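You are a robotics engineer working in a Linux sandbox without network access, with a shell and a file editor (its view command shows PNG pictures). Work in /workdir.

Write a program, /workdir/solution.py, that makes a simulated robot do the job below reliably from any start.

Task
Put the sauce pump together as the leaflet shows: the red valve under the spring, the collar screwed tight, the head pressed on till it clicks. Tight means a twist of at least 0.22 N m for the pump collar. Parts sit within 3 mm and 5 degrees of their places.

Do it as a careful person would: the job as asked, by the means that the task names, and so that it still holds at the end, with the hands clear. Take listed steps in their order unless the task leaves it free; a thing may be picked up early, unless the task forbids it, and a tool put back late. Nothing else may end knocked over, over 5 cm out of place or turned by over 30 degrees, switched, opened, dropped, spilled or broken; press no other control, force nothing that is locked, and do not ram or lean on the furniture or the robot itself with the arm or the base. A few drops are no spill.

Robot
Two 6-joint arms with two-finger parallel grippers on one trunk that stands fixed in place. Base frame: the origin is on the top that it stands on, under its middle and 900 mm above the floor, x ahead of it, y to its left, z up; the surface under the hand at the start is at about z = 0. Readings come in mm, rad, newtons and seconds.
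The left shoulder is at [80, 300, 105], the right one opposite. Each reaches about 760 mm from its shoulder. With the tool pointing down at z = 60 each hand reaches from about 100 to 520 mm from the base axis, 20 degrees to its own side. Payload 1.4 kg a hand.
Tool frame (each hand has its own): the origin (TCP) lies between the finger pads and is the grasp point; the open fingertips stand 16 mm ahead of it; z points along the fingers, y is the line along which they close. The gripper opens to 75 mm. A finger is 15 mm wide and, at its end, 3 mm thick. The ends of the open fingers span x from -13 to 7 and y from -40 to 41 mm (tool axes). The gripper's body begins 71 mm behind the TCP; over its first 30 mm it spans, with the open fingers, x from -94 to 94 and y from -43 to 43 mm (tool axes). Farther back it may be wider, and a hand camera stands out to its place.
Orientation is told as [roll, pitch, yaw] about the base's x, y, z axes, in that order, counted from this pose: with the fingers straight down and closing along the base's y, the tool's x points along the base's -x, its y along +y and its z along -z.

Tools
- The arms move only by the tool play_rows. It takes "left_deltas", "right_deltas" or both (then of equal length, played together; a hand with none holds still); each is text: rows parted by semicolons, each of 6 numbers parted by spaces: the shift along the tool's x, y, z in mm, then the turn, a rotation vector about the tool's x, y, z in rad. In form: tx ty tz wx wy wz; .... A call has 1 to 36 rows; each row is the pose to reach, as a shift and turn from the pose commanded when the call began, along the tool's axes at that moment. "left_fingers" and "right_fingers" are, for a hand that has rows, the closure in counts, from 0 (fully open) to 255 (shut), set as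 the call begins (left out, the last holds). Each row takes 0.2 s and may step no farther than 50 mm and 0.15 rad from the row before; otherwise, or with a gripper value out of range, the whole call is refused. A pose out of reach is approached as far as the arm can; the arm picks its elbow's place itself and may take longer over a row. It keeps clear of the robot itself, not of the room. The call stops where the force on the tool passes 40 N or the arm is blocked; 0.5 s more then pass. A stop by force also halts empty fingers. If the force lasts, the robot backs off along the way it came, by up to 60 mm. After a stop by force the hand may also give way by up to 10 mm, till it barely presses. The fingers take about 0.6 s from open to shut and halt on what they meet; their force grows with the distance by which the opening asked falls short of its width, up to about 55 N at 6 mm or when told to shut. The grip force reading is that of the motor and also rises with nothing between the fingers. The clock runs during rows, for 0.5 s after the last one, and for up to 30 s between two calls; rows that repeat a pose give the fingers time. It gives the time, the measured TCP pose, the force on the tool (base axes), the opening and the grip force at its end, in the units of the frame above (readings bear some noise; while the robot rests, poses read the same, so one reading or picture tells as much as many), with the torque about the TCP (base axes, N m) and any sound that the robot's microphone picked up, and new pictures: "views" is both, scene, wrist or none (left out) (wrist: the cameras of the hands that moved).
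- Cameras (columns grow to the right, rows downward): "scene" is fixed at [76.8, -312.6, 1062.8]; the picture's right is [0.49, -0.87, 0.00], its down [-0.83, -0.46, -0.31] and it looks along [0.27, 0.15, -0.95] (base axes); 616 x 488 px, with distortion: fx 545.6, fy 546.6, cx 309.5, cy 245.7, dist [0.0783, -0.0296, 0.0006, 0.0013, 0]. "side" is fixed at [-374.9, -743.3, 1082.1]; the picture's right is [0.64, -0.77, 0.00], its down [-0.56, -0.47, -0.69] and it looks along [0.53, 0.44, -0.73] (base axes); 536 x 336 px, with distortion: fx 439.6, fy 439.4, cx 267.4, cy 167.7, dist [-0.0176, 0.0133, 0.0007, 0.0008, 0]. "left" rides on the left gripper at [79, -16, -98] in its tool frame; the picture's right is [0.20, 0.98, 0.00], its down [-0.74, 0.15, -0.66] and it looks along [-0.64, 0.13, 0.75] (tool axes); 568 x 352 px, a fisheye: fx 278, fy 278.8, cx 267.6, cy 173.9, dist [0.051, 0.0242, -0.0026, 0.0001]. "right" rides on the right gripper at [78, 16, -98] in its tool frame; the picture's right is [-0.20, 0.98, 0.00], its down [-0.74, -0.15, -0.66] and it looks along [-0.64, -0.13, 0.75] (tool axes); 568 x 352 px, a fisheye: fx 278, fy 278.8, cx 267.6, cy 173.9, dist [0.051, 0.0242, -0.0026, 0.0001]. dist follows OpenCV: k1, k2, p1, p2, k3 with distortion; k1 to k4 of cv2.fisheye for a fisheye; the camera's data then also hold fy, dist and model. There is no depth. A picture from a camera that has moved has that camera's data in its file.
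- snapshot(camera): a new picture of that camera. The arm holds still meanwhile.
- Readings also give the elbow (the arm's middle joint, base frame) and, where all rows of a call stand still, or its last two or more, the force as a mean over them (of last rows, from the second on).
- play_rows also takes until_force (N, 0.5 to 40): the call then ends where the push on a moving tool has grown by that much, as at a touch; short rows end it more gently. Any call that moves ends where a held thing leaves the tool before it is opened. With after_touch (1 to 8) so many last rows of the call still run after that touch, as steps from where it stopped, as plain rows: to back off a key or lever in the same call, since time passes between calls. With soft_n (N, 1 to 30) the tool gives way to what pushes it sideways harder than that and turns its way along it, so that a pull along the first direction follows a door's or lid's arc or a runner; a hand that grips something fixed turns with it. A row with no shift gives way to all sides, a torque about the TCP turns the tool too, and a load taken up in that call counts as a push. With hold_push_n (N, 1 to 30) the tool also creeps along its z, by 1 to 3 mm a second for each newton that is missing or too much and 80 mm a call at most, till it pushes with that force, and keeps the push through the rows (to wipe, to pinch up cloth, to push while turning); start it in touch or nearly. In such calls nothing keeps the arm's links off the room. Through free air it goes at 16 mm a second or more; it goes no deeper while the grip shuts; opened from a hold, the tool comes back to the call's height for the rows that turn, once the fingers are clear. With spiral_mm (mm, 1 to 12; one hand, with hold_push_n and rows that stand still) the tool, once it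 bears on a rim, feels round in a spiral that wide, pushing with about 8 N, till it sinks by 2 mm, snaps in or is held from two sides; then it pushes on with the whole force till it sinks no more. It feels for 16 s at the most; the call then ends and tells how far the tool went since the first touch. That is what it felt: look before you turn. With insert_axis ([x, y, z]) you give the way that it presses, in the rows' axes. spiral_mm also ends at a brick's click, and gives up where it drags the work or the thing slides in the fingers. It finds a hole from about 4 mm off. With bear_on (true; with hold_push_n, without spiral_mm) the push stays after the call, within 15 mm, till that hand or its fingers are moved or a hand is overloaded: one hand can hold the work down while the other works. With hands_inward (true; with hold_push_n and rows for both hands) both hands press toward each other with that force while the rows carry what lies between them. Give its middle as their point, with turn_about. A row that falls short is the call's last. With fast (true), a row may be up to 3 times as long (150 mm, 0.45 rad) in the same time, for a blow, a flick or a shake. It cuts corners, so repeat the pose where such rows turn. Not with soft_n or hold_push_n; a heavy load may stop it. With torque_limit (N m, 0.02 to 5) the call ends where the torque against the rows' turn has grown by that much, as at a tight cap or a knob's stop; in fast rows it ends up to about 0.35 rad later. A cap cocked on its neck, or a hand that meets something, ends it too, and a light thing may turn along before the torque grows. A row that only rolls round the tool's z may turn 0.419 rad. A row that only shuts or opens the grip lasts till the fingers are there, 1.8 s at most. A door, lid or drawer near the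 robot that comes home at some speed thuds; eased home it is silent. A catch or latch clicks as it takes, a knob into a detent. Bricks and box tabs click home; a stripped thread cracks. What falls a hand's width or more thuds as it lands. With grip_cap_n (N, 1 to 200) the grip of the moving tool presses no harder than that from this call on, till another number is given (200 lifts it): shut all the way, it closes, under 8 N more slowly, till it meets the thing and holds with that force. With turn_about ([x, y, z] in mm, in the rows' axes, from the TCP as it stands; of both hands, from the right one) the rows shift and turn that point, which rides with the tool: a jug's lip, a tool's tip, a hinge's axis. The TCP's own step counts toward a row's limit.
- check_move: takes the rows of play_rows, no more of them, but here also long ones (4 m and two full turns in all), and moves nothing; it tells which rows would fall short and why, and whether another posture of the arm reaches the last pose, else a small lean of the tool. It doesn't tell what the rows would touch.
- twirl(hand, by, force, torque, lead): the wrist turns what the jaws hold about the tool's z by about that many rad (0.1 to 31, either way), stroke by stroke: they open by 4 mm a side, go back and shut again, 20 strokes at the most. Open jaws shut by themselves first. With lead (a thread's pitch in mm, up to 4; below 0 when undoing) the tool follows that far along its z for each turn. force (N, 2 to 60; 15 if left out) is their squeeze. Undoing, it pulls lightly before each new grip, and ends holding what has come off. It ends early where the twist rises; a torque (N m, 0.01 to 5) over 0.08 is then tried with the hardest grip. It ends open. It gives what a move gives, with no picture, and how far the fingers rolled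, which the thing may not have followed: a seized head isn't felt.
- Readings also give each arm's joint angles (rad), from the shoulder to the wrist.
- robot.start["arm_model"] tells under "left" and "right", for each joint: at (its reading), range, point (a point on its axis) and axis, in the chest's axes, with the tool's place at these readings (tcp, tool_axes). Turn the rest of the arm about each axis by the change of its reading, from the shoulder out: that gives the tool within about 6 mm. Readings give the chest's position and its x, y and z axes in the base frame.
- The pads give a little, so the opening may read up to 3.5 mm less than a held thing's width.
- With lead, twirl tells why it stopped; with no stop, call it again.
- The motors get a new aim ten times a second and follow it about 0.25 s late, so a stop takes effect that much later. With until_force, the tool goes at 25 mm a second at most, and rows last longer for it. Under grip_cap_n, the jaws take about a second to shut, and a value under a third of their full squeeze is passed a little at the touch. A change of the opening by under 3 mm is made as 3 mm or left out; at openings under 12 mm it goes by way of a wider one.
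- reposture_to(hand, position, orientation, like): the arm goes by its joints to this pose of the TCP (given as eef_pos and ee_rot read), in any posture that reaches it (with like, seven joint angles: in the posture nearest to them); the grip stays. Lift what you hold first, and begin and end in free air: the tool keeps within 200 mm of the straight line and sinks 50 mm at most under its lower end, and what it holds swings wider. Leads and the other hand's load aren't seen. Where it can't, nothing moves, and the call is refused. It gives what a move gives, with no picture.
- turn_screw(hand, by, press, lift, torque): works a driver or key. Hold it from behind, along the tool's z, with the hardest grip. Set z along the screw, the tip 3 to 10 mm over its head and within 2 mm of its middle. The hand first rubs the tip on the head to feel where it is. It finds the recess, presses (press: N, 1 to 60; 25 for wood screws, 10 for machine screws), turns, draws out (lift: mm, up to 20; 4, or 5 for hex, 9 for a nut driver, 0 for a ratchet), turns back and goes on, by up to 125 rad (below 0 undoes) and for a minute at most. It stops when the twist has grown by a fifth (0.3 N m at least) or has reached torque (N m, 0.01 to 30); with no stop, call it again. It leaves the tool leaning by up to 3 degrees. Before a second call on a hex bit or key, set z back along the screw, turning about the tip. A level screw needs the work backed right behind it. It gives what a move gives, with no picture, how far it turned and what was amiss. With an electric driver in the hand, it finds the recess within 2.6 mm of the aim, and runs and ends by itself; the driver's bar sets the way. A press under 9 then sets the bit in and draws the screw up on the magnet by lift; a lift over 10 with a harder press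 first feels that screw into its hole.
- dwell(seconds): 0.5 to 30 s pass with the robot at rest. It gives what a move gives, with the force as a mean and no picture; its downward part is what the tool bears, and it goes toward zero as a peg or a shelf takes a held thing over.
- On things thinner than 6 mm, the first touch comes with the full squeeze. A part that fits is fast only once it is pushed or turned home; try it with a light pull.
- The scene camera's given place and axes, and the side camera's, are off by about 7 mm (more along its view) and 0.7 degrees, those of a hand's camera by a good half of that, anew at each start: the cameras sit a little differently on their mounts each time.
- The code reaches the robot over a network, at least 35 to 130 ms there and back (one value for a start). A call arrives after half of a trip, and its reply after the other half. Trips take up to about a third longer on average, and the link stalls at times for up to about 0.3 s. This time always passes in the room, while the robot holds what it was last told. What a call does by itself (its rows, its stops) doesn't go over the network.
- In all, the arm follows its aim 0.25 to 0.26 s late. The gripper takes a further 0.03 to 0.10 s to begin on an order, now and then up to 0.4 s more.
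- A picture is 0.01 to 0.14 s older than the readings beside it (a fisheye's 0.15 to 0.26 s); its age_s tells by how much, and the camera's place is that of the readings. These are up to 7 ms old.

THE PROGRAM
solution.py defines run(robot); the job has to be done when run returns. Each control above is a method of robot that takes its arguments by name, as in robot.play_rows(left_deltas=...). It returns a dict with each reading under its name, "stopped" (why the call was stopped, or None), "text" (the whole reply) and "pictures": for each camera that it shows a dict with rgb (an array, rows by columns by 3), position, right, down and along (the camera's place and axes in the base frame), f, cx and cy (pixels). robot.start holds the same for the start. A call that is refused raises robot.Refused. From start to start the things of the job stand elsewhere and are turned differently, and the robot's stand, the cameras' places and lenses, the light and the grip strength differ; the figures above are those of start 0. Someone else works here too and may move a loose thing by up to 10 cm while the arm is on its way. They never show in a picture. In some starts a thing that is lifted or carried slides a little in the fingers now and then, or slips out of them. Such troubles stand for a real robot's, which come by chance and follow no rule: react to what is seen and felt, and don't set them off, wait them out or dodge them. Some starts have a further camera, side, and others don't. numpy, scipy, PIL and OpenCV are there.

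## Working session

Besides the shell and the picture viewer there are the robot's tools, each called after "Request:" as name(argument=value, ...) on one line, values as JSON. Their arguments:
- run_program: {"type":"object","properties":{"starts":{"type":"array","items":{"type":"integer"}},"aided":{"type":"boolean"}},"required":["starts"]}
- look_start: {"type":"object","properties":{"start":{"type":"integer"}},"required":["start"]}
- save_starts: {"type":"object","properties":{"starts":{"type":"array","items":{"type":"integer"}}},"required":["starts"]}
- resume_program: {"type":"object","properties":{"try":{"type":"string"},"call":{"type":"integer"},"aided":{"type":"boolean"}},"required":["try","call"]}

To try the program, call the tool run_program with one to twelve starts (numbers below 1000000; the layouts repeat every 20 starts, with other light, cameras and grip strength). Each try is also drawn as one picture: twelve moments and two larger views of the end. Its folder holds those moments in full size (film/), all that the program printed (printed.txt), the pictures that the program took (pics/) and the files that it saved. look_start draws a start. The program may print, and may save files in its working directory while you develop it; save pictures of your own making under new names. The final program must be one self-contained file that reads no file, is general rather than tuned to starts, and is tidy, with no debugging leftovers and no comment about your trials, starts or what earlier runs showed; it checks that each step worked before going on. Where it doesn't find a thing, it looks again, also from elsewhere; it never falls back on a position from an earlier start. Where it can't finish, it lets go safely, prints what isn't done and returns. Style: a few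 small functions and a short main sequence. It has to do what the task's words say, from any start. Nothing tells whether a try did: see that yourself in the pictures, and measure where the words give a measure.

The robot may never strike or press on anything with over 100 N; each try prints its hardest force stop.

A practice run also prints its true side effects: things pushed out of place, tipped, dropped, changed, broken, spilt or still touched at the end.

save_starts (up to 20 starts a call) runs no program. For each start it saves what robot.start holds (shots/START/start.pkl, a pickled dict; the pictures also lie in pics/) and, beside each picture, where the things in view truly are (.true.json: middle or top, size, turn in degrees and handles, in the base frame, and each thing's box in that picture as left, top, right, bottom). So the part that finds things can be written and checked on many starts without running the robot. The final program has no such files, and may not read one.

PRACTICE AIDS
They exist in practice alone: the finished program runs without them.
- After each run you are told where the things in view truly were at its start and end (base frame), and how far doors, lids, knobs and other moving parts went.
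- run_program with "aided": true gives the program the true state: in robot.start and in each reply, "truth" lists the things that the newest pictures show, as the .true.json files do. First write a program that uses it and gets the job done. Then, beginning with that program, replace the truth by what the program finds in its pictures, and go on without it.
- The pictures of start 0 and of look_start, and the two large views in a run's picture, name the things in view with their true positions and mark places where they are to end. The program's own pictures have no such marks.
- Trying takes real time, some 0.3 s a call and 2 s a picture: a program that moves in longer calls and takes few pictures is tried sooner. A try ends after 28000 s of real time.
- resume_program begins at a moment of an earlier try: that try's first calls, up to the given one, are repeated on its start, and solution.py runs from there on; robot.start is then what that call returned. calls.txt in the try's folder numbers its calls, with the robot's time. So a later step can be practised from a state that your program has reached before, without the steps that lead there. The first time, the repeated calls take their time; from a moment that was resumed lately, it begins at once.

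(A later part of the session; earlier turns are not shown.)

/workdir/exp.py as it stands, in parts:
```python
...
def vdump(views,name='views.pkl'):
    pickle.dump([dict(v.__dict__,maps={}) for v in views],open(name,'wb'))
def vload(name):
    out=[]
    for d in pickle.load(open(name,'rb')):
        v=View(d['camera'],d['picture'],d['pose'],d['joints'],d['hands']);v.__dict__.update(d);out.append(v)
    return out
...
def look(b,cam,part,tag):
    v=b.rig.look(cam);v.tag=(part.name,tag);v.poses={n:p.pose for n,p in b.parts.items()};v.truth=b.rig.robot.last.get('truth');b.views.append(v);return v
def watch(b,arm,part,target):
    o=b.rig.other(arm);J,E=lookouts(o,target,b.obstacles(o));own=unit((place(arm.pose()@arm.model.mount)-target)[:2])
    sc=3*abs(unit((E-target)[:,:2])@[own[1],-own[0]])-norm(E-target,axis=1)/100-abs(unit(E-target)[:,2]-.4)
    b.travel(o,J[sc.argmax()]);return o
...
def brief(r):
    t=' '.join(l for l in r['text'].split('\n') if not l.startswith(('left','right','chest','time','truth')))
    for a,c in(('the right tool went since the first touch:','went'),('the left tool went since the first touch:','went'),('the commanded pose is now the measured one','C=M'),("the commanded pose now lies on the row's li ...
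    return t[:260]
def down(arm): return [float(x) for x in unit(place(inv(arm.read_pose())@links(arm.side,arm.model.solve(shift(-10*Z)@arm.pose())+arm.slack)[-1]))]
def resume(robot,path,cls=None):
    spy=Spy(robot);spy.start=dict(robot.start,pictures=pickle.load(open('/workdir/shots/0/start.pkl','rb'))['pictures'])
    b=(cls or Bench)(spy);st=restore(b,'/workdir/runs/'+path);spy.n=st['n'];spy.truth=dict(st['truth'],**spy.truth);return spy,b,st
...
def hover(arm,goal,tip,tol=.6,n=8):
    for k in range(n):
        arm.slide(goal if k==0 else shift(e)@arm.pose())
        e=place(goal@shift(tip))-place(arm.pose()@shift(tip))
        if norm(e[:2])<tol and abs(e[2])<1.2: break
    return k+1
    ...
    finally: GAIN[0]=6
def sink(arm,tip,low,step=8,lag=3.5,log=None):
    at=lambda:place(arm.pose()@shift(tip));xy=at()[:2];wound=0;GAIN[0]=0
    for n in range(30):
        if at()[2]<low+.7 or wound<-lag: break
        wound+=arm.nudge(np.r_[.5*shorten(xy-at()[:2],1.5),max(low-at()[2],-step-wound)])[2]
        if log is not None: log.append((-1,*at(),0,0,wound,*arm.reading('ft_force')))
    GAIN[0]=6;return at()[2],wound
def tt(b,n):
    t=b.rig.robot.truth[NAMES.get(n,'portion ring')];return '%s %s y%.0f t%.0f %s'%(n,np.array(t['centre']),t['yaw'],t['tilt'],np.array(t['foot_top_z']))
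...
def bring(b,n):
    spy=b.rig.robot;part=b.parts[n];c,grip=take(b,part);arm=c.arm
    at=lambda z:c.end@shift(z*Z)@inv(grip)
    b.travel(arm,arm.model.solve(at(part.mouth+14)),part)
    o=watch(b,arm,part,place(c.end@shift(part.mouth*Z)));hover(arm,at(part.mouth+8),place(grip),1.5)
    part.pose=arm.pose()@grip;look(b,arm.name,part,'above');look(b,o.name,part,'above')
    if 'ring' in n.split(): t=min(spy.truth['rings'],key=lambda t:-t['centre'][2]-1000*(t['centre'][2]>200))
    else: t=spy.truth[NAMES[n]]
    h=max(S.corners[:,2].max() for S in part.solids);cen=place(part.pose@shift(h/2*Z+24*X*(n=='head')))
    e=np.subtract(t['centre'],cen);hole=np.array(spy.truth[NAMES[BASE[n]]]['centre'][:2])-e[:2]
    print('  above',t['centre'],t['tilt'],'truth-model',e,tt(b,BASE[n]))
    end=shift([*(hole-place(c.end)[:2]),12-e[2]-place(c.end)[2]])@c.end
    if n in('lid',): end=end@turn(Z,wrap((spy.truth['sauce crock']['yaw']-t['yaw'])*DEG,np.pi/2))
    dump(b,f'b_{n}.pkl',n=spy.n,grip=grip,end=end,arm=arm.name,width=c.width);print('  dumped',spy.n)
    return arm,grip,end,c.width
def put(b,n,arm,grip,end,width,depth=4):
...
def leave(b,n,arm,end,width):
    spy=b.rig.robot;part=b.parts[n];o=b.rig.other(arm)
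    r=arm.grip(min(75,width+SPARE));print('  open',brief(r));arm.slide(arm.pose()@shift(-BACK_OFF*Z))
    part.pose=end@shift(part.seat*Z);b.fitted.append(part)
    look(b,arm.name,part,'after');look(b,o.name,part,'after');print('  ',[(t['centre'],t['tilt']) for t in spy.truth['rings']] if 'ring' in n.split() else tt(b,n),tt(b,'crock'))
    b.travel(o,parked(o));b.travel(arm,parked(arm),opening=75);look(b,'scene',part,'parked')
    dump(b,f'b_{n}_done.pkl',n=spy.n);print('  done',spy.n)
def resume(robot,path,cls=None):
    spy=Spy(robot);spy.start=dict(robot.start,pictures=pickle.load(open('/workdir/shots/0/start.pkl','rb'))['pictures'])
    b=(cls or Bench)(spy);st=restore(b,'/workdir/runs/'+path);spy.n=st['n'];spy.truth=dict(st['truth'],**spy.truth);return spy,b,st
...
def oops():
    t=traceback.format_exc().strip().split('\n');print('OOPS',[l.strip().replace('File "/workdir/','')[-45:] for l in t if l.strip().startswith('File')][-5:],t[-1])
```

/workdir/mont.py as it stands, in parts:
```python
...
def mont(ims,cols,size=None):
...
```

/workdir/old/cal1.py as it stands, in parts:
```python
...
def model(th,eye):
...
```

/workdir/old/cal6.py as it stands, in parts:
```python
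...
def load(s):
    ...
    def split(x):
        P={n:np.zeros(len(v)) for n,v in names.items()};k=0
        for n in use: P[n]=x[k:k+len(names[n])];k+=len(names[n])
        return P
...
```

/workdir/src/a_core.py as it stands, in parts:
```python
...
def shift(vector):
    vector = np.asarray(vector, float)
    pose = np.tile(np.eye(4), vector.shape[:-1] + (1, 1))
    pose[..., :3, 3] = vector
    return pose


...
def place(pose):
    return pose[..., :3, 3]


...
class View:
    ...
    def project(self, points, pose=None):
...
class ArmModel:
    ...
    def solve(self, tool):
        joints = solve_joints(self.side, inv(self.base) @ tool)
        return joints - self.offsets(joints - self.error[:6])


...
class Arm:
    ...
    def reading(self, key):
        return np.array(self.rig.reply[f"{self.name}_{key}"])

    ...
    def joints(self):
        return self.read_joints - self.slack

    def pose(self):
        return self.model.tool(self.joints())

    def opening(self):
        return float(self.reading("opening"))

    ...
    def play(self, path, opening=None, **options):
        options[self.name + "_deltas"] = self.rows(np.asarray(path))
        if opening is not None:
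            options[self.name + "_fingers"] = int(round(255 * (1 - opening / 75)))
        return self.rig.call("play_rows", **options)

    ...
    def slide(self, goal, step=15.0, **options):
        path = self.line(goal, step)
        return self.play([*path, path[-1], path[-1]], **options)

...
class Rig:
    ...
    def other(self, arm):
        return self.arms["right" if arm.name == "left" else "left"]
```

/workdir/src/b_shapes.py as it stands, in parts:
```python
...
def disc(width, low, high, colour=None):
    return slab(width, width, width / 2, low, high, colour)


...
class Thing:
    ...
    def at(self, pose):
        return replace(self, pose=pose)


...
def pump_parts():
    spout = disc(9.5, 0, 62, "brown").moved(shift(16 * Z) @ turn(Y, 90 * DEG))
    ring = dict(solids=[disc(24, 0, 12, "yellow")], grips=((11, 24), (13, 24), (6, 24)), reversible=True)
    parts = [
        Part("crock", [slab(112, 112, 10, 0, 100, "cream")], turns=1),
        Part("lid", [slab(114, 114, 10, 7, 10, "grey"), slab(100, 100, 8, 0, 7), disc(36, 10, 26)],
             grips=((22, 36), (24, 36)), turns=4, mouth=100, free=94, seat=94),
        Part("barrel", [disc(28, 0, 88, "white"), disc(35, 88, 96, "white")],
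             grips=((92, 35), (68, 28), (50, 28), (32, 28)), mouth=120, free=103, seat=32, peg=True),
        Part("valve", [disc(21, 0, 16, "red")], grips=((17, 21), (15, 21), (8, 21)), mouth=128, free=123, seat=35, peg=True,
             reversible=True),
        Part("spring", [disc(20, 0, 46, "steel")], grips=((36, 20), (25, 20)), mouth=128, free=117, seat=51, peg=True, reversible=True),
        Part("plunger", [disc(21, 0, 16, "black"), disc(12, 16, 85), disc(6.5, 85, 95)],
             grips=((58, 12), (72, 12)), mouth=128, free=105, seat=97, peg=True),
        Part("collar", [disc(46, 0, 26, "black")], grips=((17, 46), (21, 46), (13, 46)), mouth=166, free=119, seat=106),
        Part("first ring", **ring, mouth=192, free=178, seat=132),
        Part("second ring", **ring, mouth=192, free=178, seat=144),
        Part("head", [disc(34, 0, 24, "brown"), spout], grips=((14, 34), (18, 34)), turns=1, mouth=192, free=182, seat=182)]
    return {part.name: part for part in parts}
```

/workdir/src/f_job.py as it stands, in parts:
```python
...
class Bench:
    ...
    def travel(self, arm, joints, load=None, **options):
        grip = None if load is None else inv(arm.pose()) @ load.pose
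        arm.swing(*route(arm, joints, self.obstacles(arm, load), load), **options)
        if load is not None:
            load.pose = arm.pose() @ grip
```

```bash
cd /workdir; cat > t_l.py <<'E'
import pickle,numpy as np,sys
np.set_printoptions(precision=1,suppress=True,linewidth=170)
for f in sys.argv[1:]:
    f,_,r=f.partition(':');L=pickle.load(open('runs/'+f,'rb'));print(f);print(eval('L[%s]'%(r or ':')))
E
python t_l.py 016_start6/log_lid.pkl:0:14 016_start19/log_barrel.pkl 016_start19/log_valve.pkl:0:50:2
cat > t_v.py <<'E'
from exp import *
V=vload('runs/'+sys.argv[1]+'/views.pkl');ims=[]
for v in V:
    t=getattr(v,'tag',None)
    if t and t[0] in sys.argv[2].split(',') and t[1] in sys.argv[3].split(','):
        im=v.picture['rgb'][:,:,::-1]
        if v.camera!='scene': im=im[::-1,::-1]
        if len(sys.argv)>4:
            p=v.poses[t[0]];c=v.project(place(p@shift(float(sys.argv[5]) *Z if len(sys.argv)>5 else 0*Z)))
            if v.camera!='scene': c=np.array(im.shape[1::-1])-1-c
            h=int(sys.argv[4]);im=cv2.resize(cv2.getRectSubPix(np.ascontiguousarray(im),(2*h,2*h),tuple(map(float,c))),(420,420),interpolation=cv2.INTER_CUBIC)
        im=im.copy();cv2.putText(im,str(t)+v.camera,(5,15),0,.5,(0,255,255));ims.append(im)
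cv2.imwrite('v/a.png',mont(ims,3 if len(sys.argv)<5 else 4));print(len(ims))
E
python t_v.py 016_start19 barrel,valve near,in,after 50
```

```text
016_start6/log_lid.pkl
[[  0.    0.1  -0.2 102.8  -0.1   0.2  -1.4   2.1   0.5  -0.7]
 [  1.   -0.7  -0.2 102.    0.    0.2  -0.8   1.6   0.9  -0.9]
 [  1.   -0.7  -0.2 101.9   0.3   0.3  -1.5   2.4   1.3  -0.4]
 [  2.   -0.9  -0.3 101.4   1.1  -0.   -1.1   1.1   0.6  -0.4]
 [  3.    0.2  -1.1 101.4   1.7   0.7  -1.5  -0.8  -1.2  -1.6]
 [  4.    1.2  -0.3 101.3   1.4   1.4  -1.5  -1.7  -0.5  -3.5]
 [  5.    0.6   1.4 101.2   1.3   1.   -1.6  -1.2  -1.4  -2.5]
 [  6.    0.6   1.4 101.3   0.3   0.8  -1.7   1.8   0.1  -0.6]
 [  7.   -0.8   0.8 100.3  -0.1   0.7  -0.6   1.8   1.3  -1. ]
 [  7.   -0.6   1.2  99.3  -0.4   0.2  -0.5   1.5   0.8  -0.6]
 [  7.   -0.5   1.   99.3  -0.9  -0.1  -1.6   1.8   0.8  -0.1]
 [  8.   -0.3   0.8  98.9  -1.7  -0.8  -1.2   2.9   1.    0.1]
 [  9.    0.4  -0.3  98.5  -3.1  -1.3  -1.2   2.2   1.3  -0.8]
 [ 10.    0.6  -0.8  98.   -3.6  -1.5  -1.1   2.8   2.6  -1.4]]
016_start19/log_barrel.pkl
[[  0.    0.2   0.4 120.5  -0.5  -0.2   1.1   0.5   0.1  -0.1]
 [  0.   -0.5   0.5 117.6  -0.   -0.5   1.3   0.8  -0.6   1.1]
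 [  0.   -0.6   0.  114.9   0.4  -0.2   1.1   0.5  -0.4   2.2]
 [ -1.   -0.7   0.1 108.8   0.    0.   -1.9  -0.7  -0.4   5.7]
 [ -1.   -0.6  -0.1 103.3   0.    0.   -2.4  -1.    0.2   4.6]
 [ -1.   -0.8  -0.4  97.    0.    0.   -1.7  -1.    1.1   6.3]
 [ -1.   -1.1  -0.5  90.7   0.    0.   -1.7  -0.4   0.    5.7]
 [ -1.   -1.4  -0.7  84.4   0.    0.   -1.7  -0.7   0.3   5.8]
 [ -1.   -0.9  -0.7  78.3   0.    0.   -1.9  -0.3   1.4   5.1]
 [ -1.   -0.8  -0.9  72.4   0.    0.   -2.1  -0.5   0.3   5.9]
 [ -1.   -1.1  -0.8  66.6   0.    0.   -2.2  -1.2   0.1   5.6]
 [ -1.   -0.8  -1.2  61.2   0.    0.   -2.5  -1.    1.    5.8]
 [ -1.   -0.8  -1.4  56.1   0.    0.   -2.9  -1.6   0.4   5.5]
 [ -1.   -0.8  -1.2  50.7   0.    0.   -2.5  -1.5  -0.2   5.8]
 [ -1.   -0.5  -1.6  46.    0.    0.   -3.3  -1.3  -0.7   5.5]
 [ -1.   -0.9  -1.7  40.7   0.    0.   -2.7  -1.4  -1.    5.6]
 [ -1.   -0.8  -2.   40.4   0.    0.   -4.   -2.7   0.4   7.3]]
016_start19/log_valve.pkl
[[  0.   -0.1   1.4 129.3   0.1  -1.3  -0.1   0.3  -2.3   4.7]
 [  0.   -0.7   1.5 127.5   0.7  -2.4  -0.9  -0.5  -0.9   4.1]
 [  0.   -0.4   1.1 125.4   0.9  -1.9  -1.5  -1.5   0.6   9.4]
 [  2.   -0.4  -0.3 125.1   1.1  -2.4  -1.5  -2.6   2.3  10.9]
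 [  4.    0.7   0.3 125.    1.9  -2.7  -1.6  -5.2   2.4  12. ]
 [  6.    0.5   0.6 124.8   0.7  -1.7  -1.5  -2.    0.6  12.3]
 [  8.   -1.2   0.1 124.7   0.   -2.1  -1.9  -0.1   1.2  14.6]
 [ 10.   -0.6  -0.6 125.    0.   -3.3  -1.8  -1.8   2.4  11.3]
 [ 12.   -0.2  -0.4 125.1   1.4  -3.9  -1.7  -3.3   3.5  11.2]
 [ 14.   -0.1   0.9 124.2   2.6  -3.5  -1.4  -2.1   0.3  14.8]
 [ 16.    0.8   1.5 124.2   2.5  -3.1  -1.6  -2.4   0.4  15.6]
 [ 18.    1.    1.6 124.2   1.3  -2.4  -1.6  -2.5   0.2  15. ]
 [ 20.   -1.    0.2 124.2  -0.8  -0.8  -1.5  -1.    1.1  13.9]
 [ 22.   -1.2   0.1 124.4  -2.5  -0.3  -1.7   0.6   0.1  10.7]
 [ 24.   -1.1  -0.9 125.3  -3.5  -1.2  -2.2  -0.2   1.6   9.4]
 [ 26.   -0.8  -1.3 125.5  -3.2  -2.3  -1.7  -0.5   3.7   8.9]
 [ 28.   -0.2  -0.6 125.3  -1.   -4.6  -1.4  -1.9   2.9   9.7]
 [ 30.    1.5   0.7 124.8  -0.2  -4.7  -1.2  -1.8   0.6  10.9]
 [ 32.    1.1   1.3 124.5   1.6  -4.2  -1.5  -3.4   0.   14.7]
 [ 34.    1.3   1.4 124.6   2.7  -3.   -1.7  -2.7   1.4  11.9]
 [ 36.    1.6   1.6 124.4   2.1  -1.2  -1.6  -3.    0.5  14.5]
 [ 38.    1.5   1.7 124.5  -1.1   1.1  -1.4  -0.6  -0.6  11.9]
 [ 40.   -0.    0.4 124.7  -2.5   3.2  -1.7  -0.1  -1.5  10.8]
 [ 42.   -0.5  -0.  124.7  -3.    2.4  -1.4  -0.1   0.1   8.7]
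 [ 44.   -0.3  -0.8 125.4  -3.9   1.7  -1.7  -0.6   1.    7.8]]
10
```

View /workdir/v/a.png

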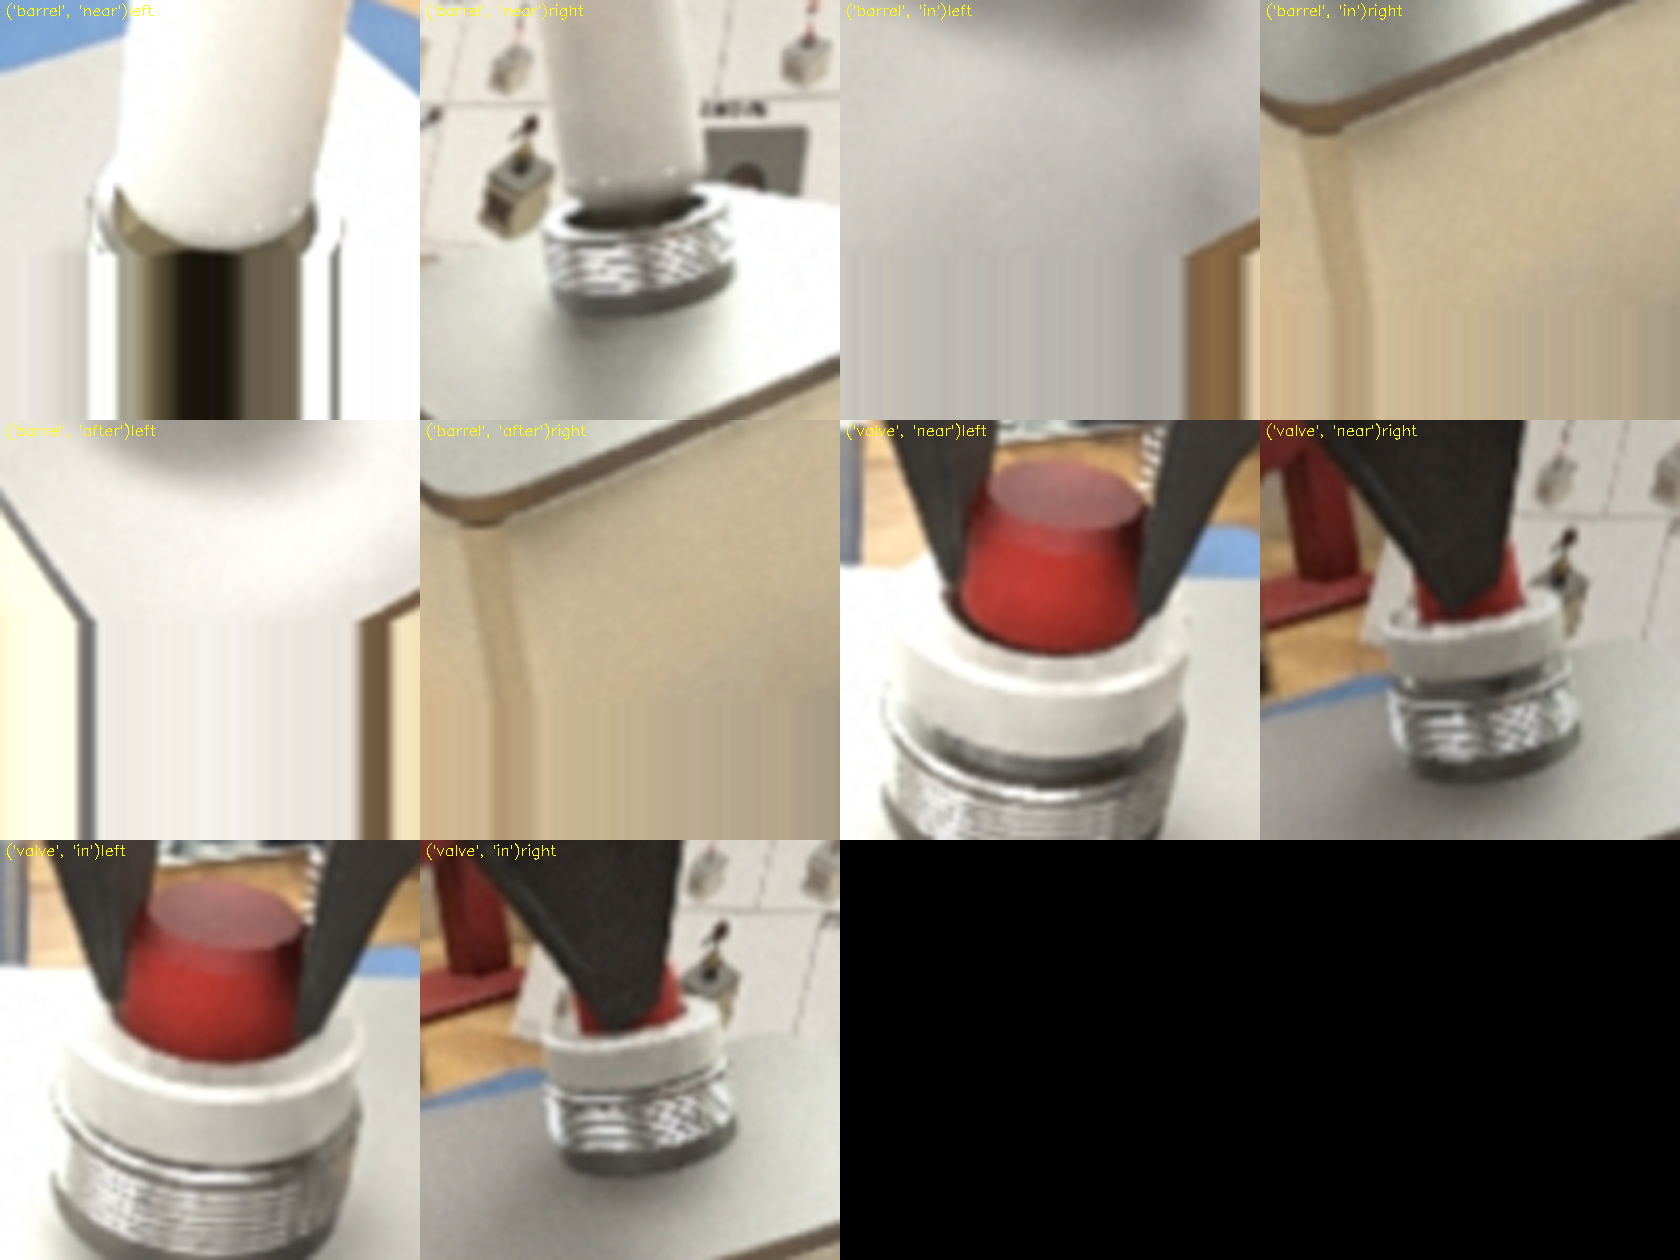

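```bash
cd /workdir; python - <<'E'
s=open('src/b_shapes.py').read()
s=s.replace('[disc(28, 0, 88, "white"), disc(35, 88, 96, "white")]','[disc(28, 0, 86, "white"), disc(35, 86, 96, "white")]').replace("free=103, seat=32","free=103, seat=34").replace("mouth=128","mouth=130").replace("free=123","free=126")
open('src/b_shapes.py','w').write(s)
import pickle
print(pickle.load(open('runs/016_start19/b_valve_in.pkl','rb'))['n'])
E
cat > solution.py <<'E'
import sys;sys.path.insert(0,'/workdir')
from exp import *
def run(robot):
    spy,b,st=resume(robot,'016_start19/b_valve_in.pkl')
    try:
        arm=b.rig.arms[st['arm']];leave(b,'valve',arm,st['end'],st['width'])
        for n in('spring','plunger'):
            arm,grip,end,width=bring(b,n);put(b,n,arm,grip,end,width);leave(b,n,arm,end,width)
    except Exception: oops()
    finally: vdump(b.views)
E
```

```text
202
```

Request:
resume_program(try="016_start19", call=202, aided=true)

```text
start 19: the program ran to its end; ended at 532 s after 135 calls; force stops 0; side effects: pump plunger is still touched; picture: runs/017_start19/film.png
truly, at the start (base frame, mm): sauce crock middle [261.0, 34.0, 62.0], turned 159.0 degrees; crock lid middle [227.0, 350.0, 25.0], turned 97.0 degrees; pump barrel middle [408.0, -53.0, 60.0], turned 53.0 degrees; foot valve middle [346.0, 413.0, 20.0], turned 134.0 degrees; return spring middle [472.0, -138.0, 35.0], turned 82.0 degrees; pump plunger middle [426.0, 1.0, 60.0], turned -91.0 degrees; portion ring middle [449.0, 122.0, 18.0], turned -78.0 degrees; portion ring middle [461.0, 50.0, 18.0], turned 28.0 degrees; pump collar middle [329.0, 236.0, 25.0], turned 94.0 degrees; pump head middle [287.0, -92.0, 24.0], turned 74.0 degrees; sample pouch middle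 [320.0, -380.0, 6.0]; pump drying board middle [353.0, 127.0, 14.0], turned -91.0 degrees; roasted bean jar middle [410.0, 500.0, 50.0], turned -90.0 degrees; sauce pump leaflet middle [637.0, 325.0, 133.0], turned -91.0 degrees; sealer jaw middle [640.0, -301.0, 160.0], turned to -24.0 degrees (shut -24.0, open 0.0); sample pouch middle [320.0, -495.0, 6.0]
truly, at the end (base frame, mm): sauce crock middle [262.0, 33.0, 62.0], turned 159.0 degrees; crock lid middle [263.0, 33.0, 119.0], turned -21.0 degrees; pump barrel middle [263.0, 33.0, 94.0], turned 69.0 degrees; foot valve middle [263.0, 33.0, 89.0], turned 45.0 degrees; return spring middle [264.0, 33.0, 120.0], turned -168.0 degrees; pump plunger middle [265.0, 34.0, 190.0], turned -80.0 degrees; portion ring middle [450.0, 121.0, 18.0], turned -78.0 degrees; portion ring middle [462.0, 50.0, 18.0], turned 28.0 degrees; pump collar middle [329.0, 236.0, 25.0], turned 94.0 degrees; pump head middle [288.0, -92.0, 24.0], turned 74.0 degrees; pump drying board middle [354.0, 127.0, 14.0], turned -91.0 degrees; print key middle [593.0, -10.0, 79.0], slid to -0.0 (shut 0.0, open 3.0); label printer middle [610.0, 30.0, 51.0], turned -90.0 degrees; label printer cover middle [661.0, 30.0, 91.0], turned to -0.0 degrees (shut 0.0, open 95.0); sample pouch middle [320.0, -380.0, 6.0]
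truly, parts that move: sealer jaw turns from -24 (shut) to 0 (open) degrees: -24 at the start, -24 to -24 on the way, -24 at the end; sealer timer dial turns from 0 (shut) to 100 (open) degrees: 0 at the start, 0 to 0 on the way, 0 at the end; print key slides from 0 (shut) to 3 (open) mm: -0 at the start, -0 to -0 on the way, -0 at the end; label printer cover turns from 0 (shut) to 95 (open) degrees: -0 at the start, -0 to -0 on the way, -0 at the end
  open 
   valve [261.  32. 146.] y40 t2 [138. 155.] crock [262.  34.  62.] y159 t0 [ 12. 112.]
  done 209
spring right score 14.3 lean 45 h 36 cpu 0.2
  grip 0.5 #218 [ 464.75 -136.26   52.91] F [1.3 1.2 0.3] T [-0.02  0.    0.01] op 19.2 | 
  above [257.0, 36.0, 174.0] 5 truth-model [-3.45  2.14 -0.15] barrel [262.  33.  94.] y68 t0 [ 46. 142.]
  dumped 232
  feel 8 True 6 [  0.14  -0.66 123.78]
  sink low 106.0 z 106.6 w -0.3
  open 
   spring [265.  33. 143.] y-172 t5 [119. 167.] crock [262.  34.  62.] y159 t0 [ 12. 112.]
  done 262
plunger left score 16.0 lean 25 h 58 cpu 0.5
  grip 1.6 #273 [425.27   4.41  76.91] F [-2.   1.4 -0.1] T [-0.03 -0.01  0.03] op 11.0 | 
  above [258.0, 31.0, 196.0] 0 truth-model [-2.99 -3.15 -1.6 ] barrel [263.  33.  94.] y69 t0 [ 46. 142.]
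  dumped 280
  feel 8 False 45 [ -0.88  -0.56 131.44]
OOPS ['File "solution.py", line 8, in run', 'exp.py", line 137, in put'] dev.Trouble: not in
```

```bash
cd /workdir; python t_l.py 017_start19/log_spring.pkl 017_start19/log_plunger.pkl:0:45:3;python t_v.py 017_start19 valve,spring,plunger above,near,in,after 70 15
```

```text
017_start19/log_spring.pkl
[[  0.   -0.8  -0.8 132.1   0.6   0.7  -1.   -1.2   0.6   9.4]
 [  0.   -1.1  -0.8 131.5   1.3   1.1  -1.   -1.6  -0.4   9.9]
 [  0.   -0.8  -0.3 130.5   1.3   0.8  -0.6  -0.6  -0.1   9.8]
 [  0.   -0.8  -0.4 129.9   1.4   0.7  -1.   -0.2   0.5  10.2]
 [  0.   -0.9  -0.6 128.    1.5   0.9   0.3  -1.1  -0.8   9.6]
 [  0.   -0.1  -0.4 126.    0.7   0.7   0.4  -1.7  -0.8  10.8]
 [  0.    0.1  -0.7 123.8   0.2   0.9   0.6  -1.1   0.1  11.1]
 [ -1.    0.2  -1.1 114.5   0.    0.    1.2  -1.    0.9  11.3]
 [ -1.    0.   -1.4 107.    0.    0.    0.3  -0.3   0.4  12.1]
 [ -1.    0.1  -1.4 106.6   0.    0.   -0.3  -1.5  -1.1  11.5]]
017_start19/log_plunger.pkl
[[  0.   -0.1   0.7 132.7   0.1  -0.6  -1.4  -1.1   1.5   5.4]
 [  3.   -0.   -0.1 132.4   0.9  -2.4  -1.5  -0.8   1.7   5. ]
 [  6.   -0.    1.2 131.6   0.7  -1.2  -1.1   0.   -0.5   9.4]
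 [  9.   -0.7  -0.9 132.1  -1.   -1.7  -2.   -1.3   1.8   7.7]
 [ 12.   -0.2  -1.7 132.1   0.6  -1.8  -1.6  -1.7   3.    7.3]
 [ 15.    1.8  -0.2 132.1   1.1  -0.9  -1.6  -3.2   1.1   5.7]
 [ 18.    1.3   1.4 131.3  -1.5  -0.6  -1.5   0.3  -0.8   8.5]
 [ 21.   -1.   -0.1 131.7  -3.    2.4  -1.6   0.7  -0.5   6.4]
 [ 24.   -1.4  -1.1 132.1  -3.7   1.2  -2.    0.2   1.    5. ]
 [ 27.   -0.5  -1.7 132.   -2.2  -0.4  -1.6  -1.    2.2   5.4]
 [ 30.    1.8  -0.7 131.7  -0.5  -2.1  -1.6  -2.2   1.9   6.4]
 [ 33.    1.8   0.6 131.2   0.8  -2.   -1.2  -1.9   0.3   8.5]
 [ 36.    2.2   1.3 130.9  -0.5   1.   -1.4   0.3  -0.7   9.1]
 [ 39.    1.1   0.4 131.4  -2.5   3.1  -1.6   1.2  -1.    7.8]
 [ 42.   -0.3  -0.7 131.6  -2.9   2.9  -2.    0.6  -0.5   6.8]]
16
```

View /workdir/v/a.png

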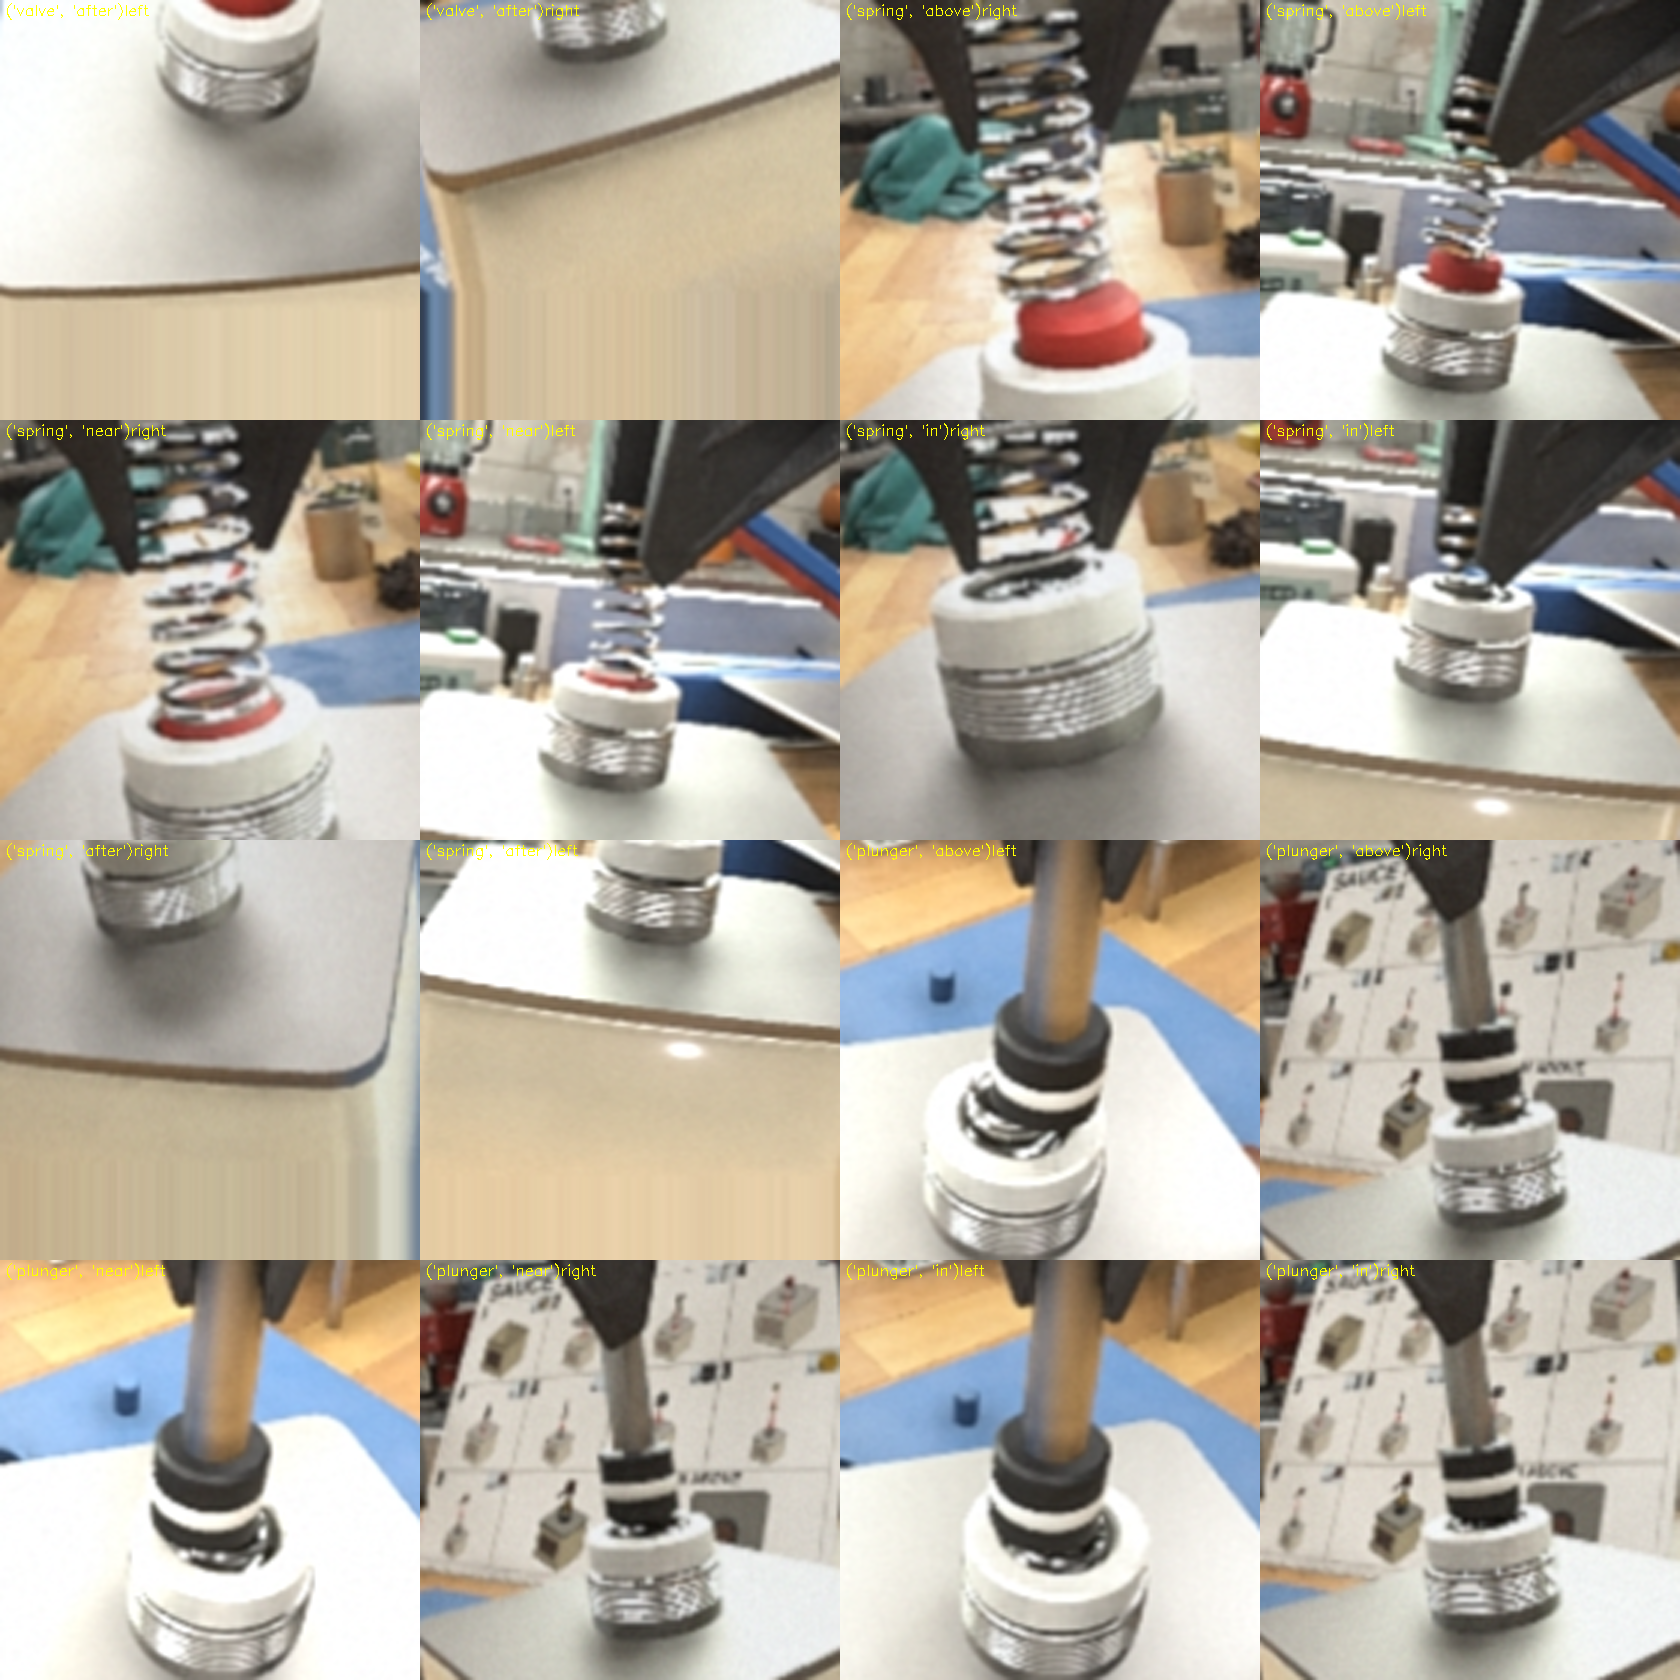

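```bash
cd /workdir; python - <<'E'
import pickle
print(pickle.load(open('runs/017_start19/b_plunger_in.pkl','rb'))['n'])
E
tail -2 runs/017_start19/calls.txt; head -2 runs/017_start19/calls.txt
cat > solution.py <<'E'
import sys;sys.path.insert(0,'/workdir')
from exp import *
def run(robot):
    spy,b,st=resume(robot,'017_start19/b_plunger_in.pkl')
    try:
        arm=b.rig.arms[st['arm']];o=b.rig.other(arm);grip,end=st['grip'],st['end'];tip=place(grip);part=b.parts['plunger']
        rel=lambda:place(arm.pose()@grip)-place(end)
        t=b.rig.reply['time_s'];r=arm.play([arm.joints()]*4,hold_push_n=15,spiral_mm=5,insert_axis=down(arm));print(rel(),r['time_s']-t,brief(r),arm.reading('ft_force'))
        part.pose=arm.pose()@grip;look(b,o.name,part,'in');print(tt(b,'valve'),tt(b,'spring'),tt(b,'plunger'),tt(b,'crock'))
        log=[];z,w=sink(arm,tip,place(end)[2]+90,lag=9,log=log);print(np.round(np.array(log)-[0,*place(end),0,0,0,0,0,0],1));print(brief(b.rig.reply))
        leave(b,'plunger',arm,end,st['width']);print(tt(b,'barrel'),tt(b,'valve'),tt(b,'spring'),tt(b,'plunger'))
    except Exception: oops()
    finally: vdump(b.views)
E
```

```text
337
336 531.9 s snapshot
337 532.0 s snapshot
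1 5.3 s play_rows
2 10.5 s play_rows
```

Request:
resume_program(try="017_start19", call=337, aided=true)

```text
start 19: the program ran to its end; ended at 604 s after 39 calls; force stops 0; side effects: none; picture: runs/018_start19/film.png
truly, at the start (base frame, mm): sauce crock middle [261.0, 34.0, 62.0], turned 159.0 degrees; crock lid middle [227.0, 350.0, 25.0], turned 97.0 degrees; pump barrel middle [408.0, -53.0, 60.0], turned 53.0 degrees; foot valve middle [346.0, 413.0, 20.0], turned 134.0 degrees; return spring middle [472.0, -138.0, 35.0], turned 82.0 degrees; pump plunger middle [426.0, 1.0, 60.0], turned -91.0 degrees; portion ring middle [449.0, 122.0, 18.0], turned -78.0 degrees; portion ring middle [461.0, 50.0, 18.0], turned 28.0 degrees; pump collar middle [329.0, 236.0, 25.0], turned 94.0 degrees; pump head middle [287.0, -92.0, 24.0], turned 74.0 degrees; sample pouch middle [320.0, -380.0, 6.0]; pump drying board middle [353.0, 127.0, 14.0], turned -91.0 degrees; roasted bean jar middle [410.0, 500.0, 50.0], turned -90.0 degrees; sauce pump leaflet middle [637.0, 325.0, 133.0], turned -91.0 degrees; sealer jaw middle [640.0, -301.0, 160.0], turned to -24.0 degrees (shut -24.0, open 0.0); sample pouch middle [320.0, -495.0, 6.0]
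truly, at the end (base frame, mm): sauce crock middle [263.0, 32.0, 62.0], turned 159.0 degrees; crock lid middle [264.0, 32.0, 119.0], turned -21.0 degrees; pump barrel middle [264.0, 31.0, 94.0], turned 69.0 degrees; foot valve middle [264.0, 31.0, 63.0], turned 50.0 degrees; return spring middle [264.0, 32.0, 94.0], turned -163.0 degrees; pump plunger middle [264.0, 29.0, 164.0], turned -80.0 degrees; portion ring middle [450.0, 121.0, 18.0], turned -78.0 degrees; portion ring middle [462.0, 50.0, 18.0], turned 28.0 degrees; pump collar middle [329.0, 236.0, 25.0], turned 94.0 degrees; pump head middle [288.0, -92.0, 24.0], turned 74.0 degrees; probe thermometer middle [249.0, 593.0, 9.0], turned -100.0 degrees; sample pouch middle [320.0, -495.0, 6.0]; cup of grounds middle [370.0, 630.0, 33.0], turned -90.0 degrees; teal t-shirt middle [98.0, 884.0, 32.0], its own corners (two of the hem, then the upper outer ends) [[19.0, 879.0, 1.0], [91.0, 889.0, 1.0], [148.0, 786.0, 1.0], [43.0, 961.0, 1.0]], the middle of its top edge [182.0, 862.0, 5.0], 20% lying open; bench brush middle [250.0, 820.0, 7.0], turned -82.0 degrees; sample pouch middle [320.0, -380.0, 6.0]
truly, parts that move: sealer jaw turns from -24 (shut) to 0 (open) degrees: -24 at the start, -24 to -24 on the way, -24 at the end; print key slides from 0 (shut) to 3 (open) mm: -0 at the start, -0 to -0 on the way, -0 at the end; label printer cover turns from 0 (shut) to 95 (open) degrees: -0 at the start, -0 to -0 on the way, -0 at the end
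[ -1.52  -3.41 130.15] 17.0 went [-0.6, -3.8, -1.5] [ 1.4 -0.2  8.4]
valve [264.  33.  87.] y45 t1 [79. 95.] spring [264.  32. 118.] y-169 t1 [ 95. 141.] plunger [264.  31. 189.] y-80 t3 [141. 237.] crock [263.  33.  62.] y159 t0 [ 12. 112.]
[[ -1.   -2.5  -2.7 127.    0.    0.   -4.9  -2.1   3.9  17.9]
 [ -1.   -2.3  -3.  124.8   0.    0.   -5.8  -2.4   4.   19.9]
 [ -1.   -2.4  -3.2 122.1   0.    0.   -5.3  -2.5   4.9  19.9]
 [ -1.   -2.3  -3.4 120.5   0.    0.   -6.3  -3.2   4.4  22.1]
 [ -1.   -2.4  -3.3 119.9   0.    0.   -7.4  -3.2   4.6  22.7]
 [ -1.   -2.2  -2.7 118.3   0.    0.   -6.4  -2.9   4.4  23. ]
 [ -1.   -2.3  -2.6 117.5   0.    0.   -7.2  -2.8   4.8  25.3]
 [ -1.   -2.4  -2.5 115.9   0.    0.   -6.4  -3.7   6.1  24.5]
 [ -1.   -2.2  -2.8 115.7   0.    0.   -7.9  -3.6   4.8  25.3]
 [ -1.   -2.   -3.  115.4   0.    0.   -7.6  -4.    5.   24.7]
 [ -1.   -1.5  -3.7 115.3   0.    0.   -7.9  -4.6   5.9  25. ]
 [ -1.   -1.6  -3.6 115.    0.    0.   -7.7  -3.9   5.7  23.9]
 [ -1.   -2.   -3.1 113.5   0.    0.   -6.5  -3.5   4.7  24.8]
 [ -1.   -1.8  -2.9 112.2   0.    0.   -6.7  -3.7   5.1  24.8]
 [ -1.   -1.9  -2.9 111.1   0.    0.   -6.9  -4.    5.2  25.1]
 [ -1.   -1.7  -3.1 110.3   0.    0.   -7.2  -4.4   4.8  24.9]
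 [ -1.   -1.6  -3.3 110.2   0.    0.   -7.9  -4.8   4.7  25.1]
 [ -1.   -1.7  -3.2 109.2   0.    0.   -7.1  -3.8   5.   24.4]
 [ -1.   -1.5  -3.3 108.8   0.    0.   -7.5  -5.    6.7  25. ]
 [ -1.   -1.5  -3.3 107.1   0.    0.   -6.3  -4.5   5.   24.9]
 [ -1.   -1.5  -3.3 106.1   0.    0.   -7.   -4.2   6.1  24.7]
 [ -1.   -1.5  -3.3 105.1   0.    0.   -7.   -4.1   5.1  25.3]
 [ -1.   -1.3  -3.3 104.1   0.    0.   -7.   -4.5   4.5  26.4]
 [ -1.   -1.3  -3.2 103.4   0.    0.   -7.3  -3.4   4.8  25.6]
 [ -1.   -1.1  -3.5 102.6   0.    0.   -7.2  -4.6   4.   25. ]
 [ -1.   -1.2  -3.6 101.8   0.    0.   -7.2  -3.3   4.7  25.9]
 [ -1.   -1.6  -4.3 101.1   0.    0.   -7.3  -4.6   5.9  26.1]
 [ -1.   -1.6  -4.4  99.9   0.    0.   -6.8  -4.7   5.4  25.9]
 [ -1.   -1.4  -4.   98.6   0.    0.   -6.7  -4.5   5.   24.8]
 [ -1.   -1.2  -4.2  98.5   0.    0.   -7.9  -4.6   4.9  25.3]]

  open 
   plunger [264.  29. 164.] y-80 t3 [116. 212.] crock [263.  32.  62.] y159 t0 [ 12. 112.]
  done 376
barrel [264.  31.  94.] y69 t0 [ 46. 142.] valve [264.  31.  63.] y50 t3 [54. 72.] spring [264.  32.  94.] y-163 t3 [ 70. 118.] plunger [264.  29. 164.] y-80 t3 [116. 212.]
```

```bash
cd /workdir; python - <<'E'
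s=open('src/b_shapes.py').read()
s=s.replace("free=126, seat=35","free=126, seat=40").replace("free=117, seat=51","free=120, seat=56").replace("free=105, seat=97","free=104, seat=102").replace("mouth=166, free=119, seat=106","mouth=175, free=121, seat=108").replace("mouth=192, free=178","mouth=197, free=178").replace("mouth=192, free=182, seat=182","mouth=197, free=187, seat=187")
open('src/b_shapes.py','w').write(s)
s=open('exp.py').read()
s=s.replace("def sink(arm,tip,low,step=8,lag=3.5,log=None):\n    at=lambda:place(arm.pose()@shift(tip));xy=at()[:2];wound=0;GAIN[0]=0\n    for n in range(30):","def sink(arm,tip,low,step=8,lag=3.5,log=None):\n    at=lambda:place(arm.pose()@shift(tip));xy=at()[:2];wound=0;GAIN[0]=0\n    for n in range(40):")
s=s.replace("max(low-at()[2],-step-wound)])[2]","max(low-at()[2],-step,-lag-1-wound)])[2]")
s=s.replace("b.travel(arm,arm.model.solve(at(part.mouth+14)),part)","b.travel(arm,arm.model.solve(at(max(part.mouth,197*(n=='collar'))+14)),part)")
s=s.replace("hover(arm,at(part.mouth+8),place(grip),1.5)","hover(arm,at(max(part.mouth,197*(n=='collar'))+8),place(grip),1.5)")
open('exp.py','w').write(s)
E
cat > solution.py <<'E'
import sys;sys.path.insert(0,'/workdir')
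from exp import *
def run(robot):
    spy,b,st=resume(robot,'018_start19/b_plunger_done.pkl')
    try:
        end=b.parts['plunger'].pose@shift(-b.parts['plunger'].seat*Z);pl=b.parts['plunger']
        arm=b.rig.arms['left'];s=pickle.load(open('/workdir/runs/017_start19/b_plunger_in.pkl','rb'));g=s['grip']
        goal=shift([-1,-4,0])@s['end']@shift(103*Z)@inv(g)
        b.travel(arm,arm.model.solve(goal@shift(-BACK_OFF*Z)),opening=35);arm.slide(goal);hover(arm,goal,place(g));arm.grip(0)
        o=watch(b,arm,pl,place(end@shift(150*Z)));look(b,o.name,pl,'x');print(tt(b,'plunger'),arm.opening())
        rel=lambda:place(arm.pose()@g)-place(s['end'])
        arm.slide(shift([0,2,0])@arm.pose());look(b,o.name,pl,'x');print(rel(),tt(b,'plunger'))
        for f in(20,30):
            r=arm.play([arm.joints()]*12,hold_push_n=f,insert_axis=down(arm));look(b,o.name,pl,'x');print(f,rel(),brief(r),arm.reading('ft_force'),tt(b,'valve'),tt(b,'plunger'))
        arm.slide(shift(7*Z)@arm.pose());print(rel(),arm.reading('ft_force'));look(b,o.name,pl,'x');print(tt(b,'plunger'))
        leave(b,'plunger',arm,shift([1,-2,0])@end,12)
        for p in b.fitted+[b.crock]: p.pose=shift([*(place(pl.pose)-place(p.pose))[:2],0])@p.pose
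        arm,grip,end,width=bring(b,'collar');put(b,'collar',arm,grip,end,width)
    except Exception: oops()
    finally: vdump(b.views)
E
```

```text
(no output)
```

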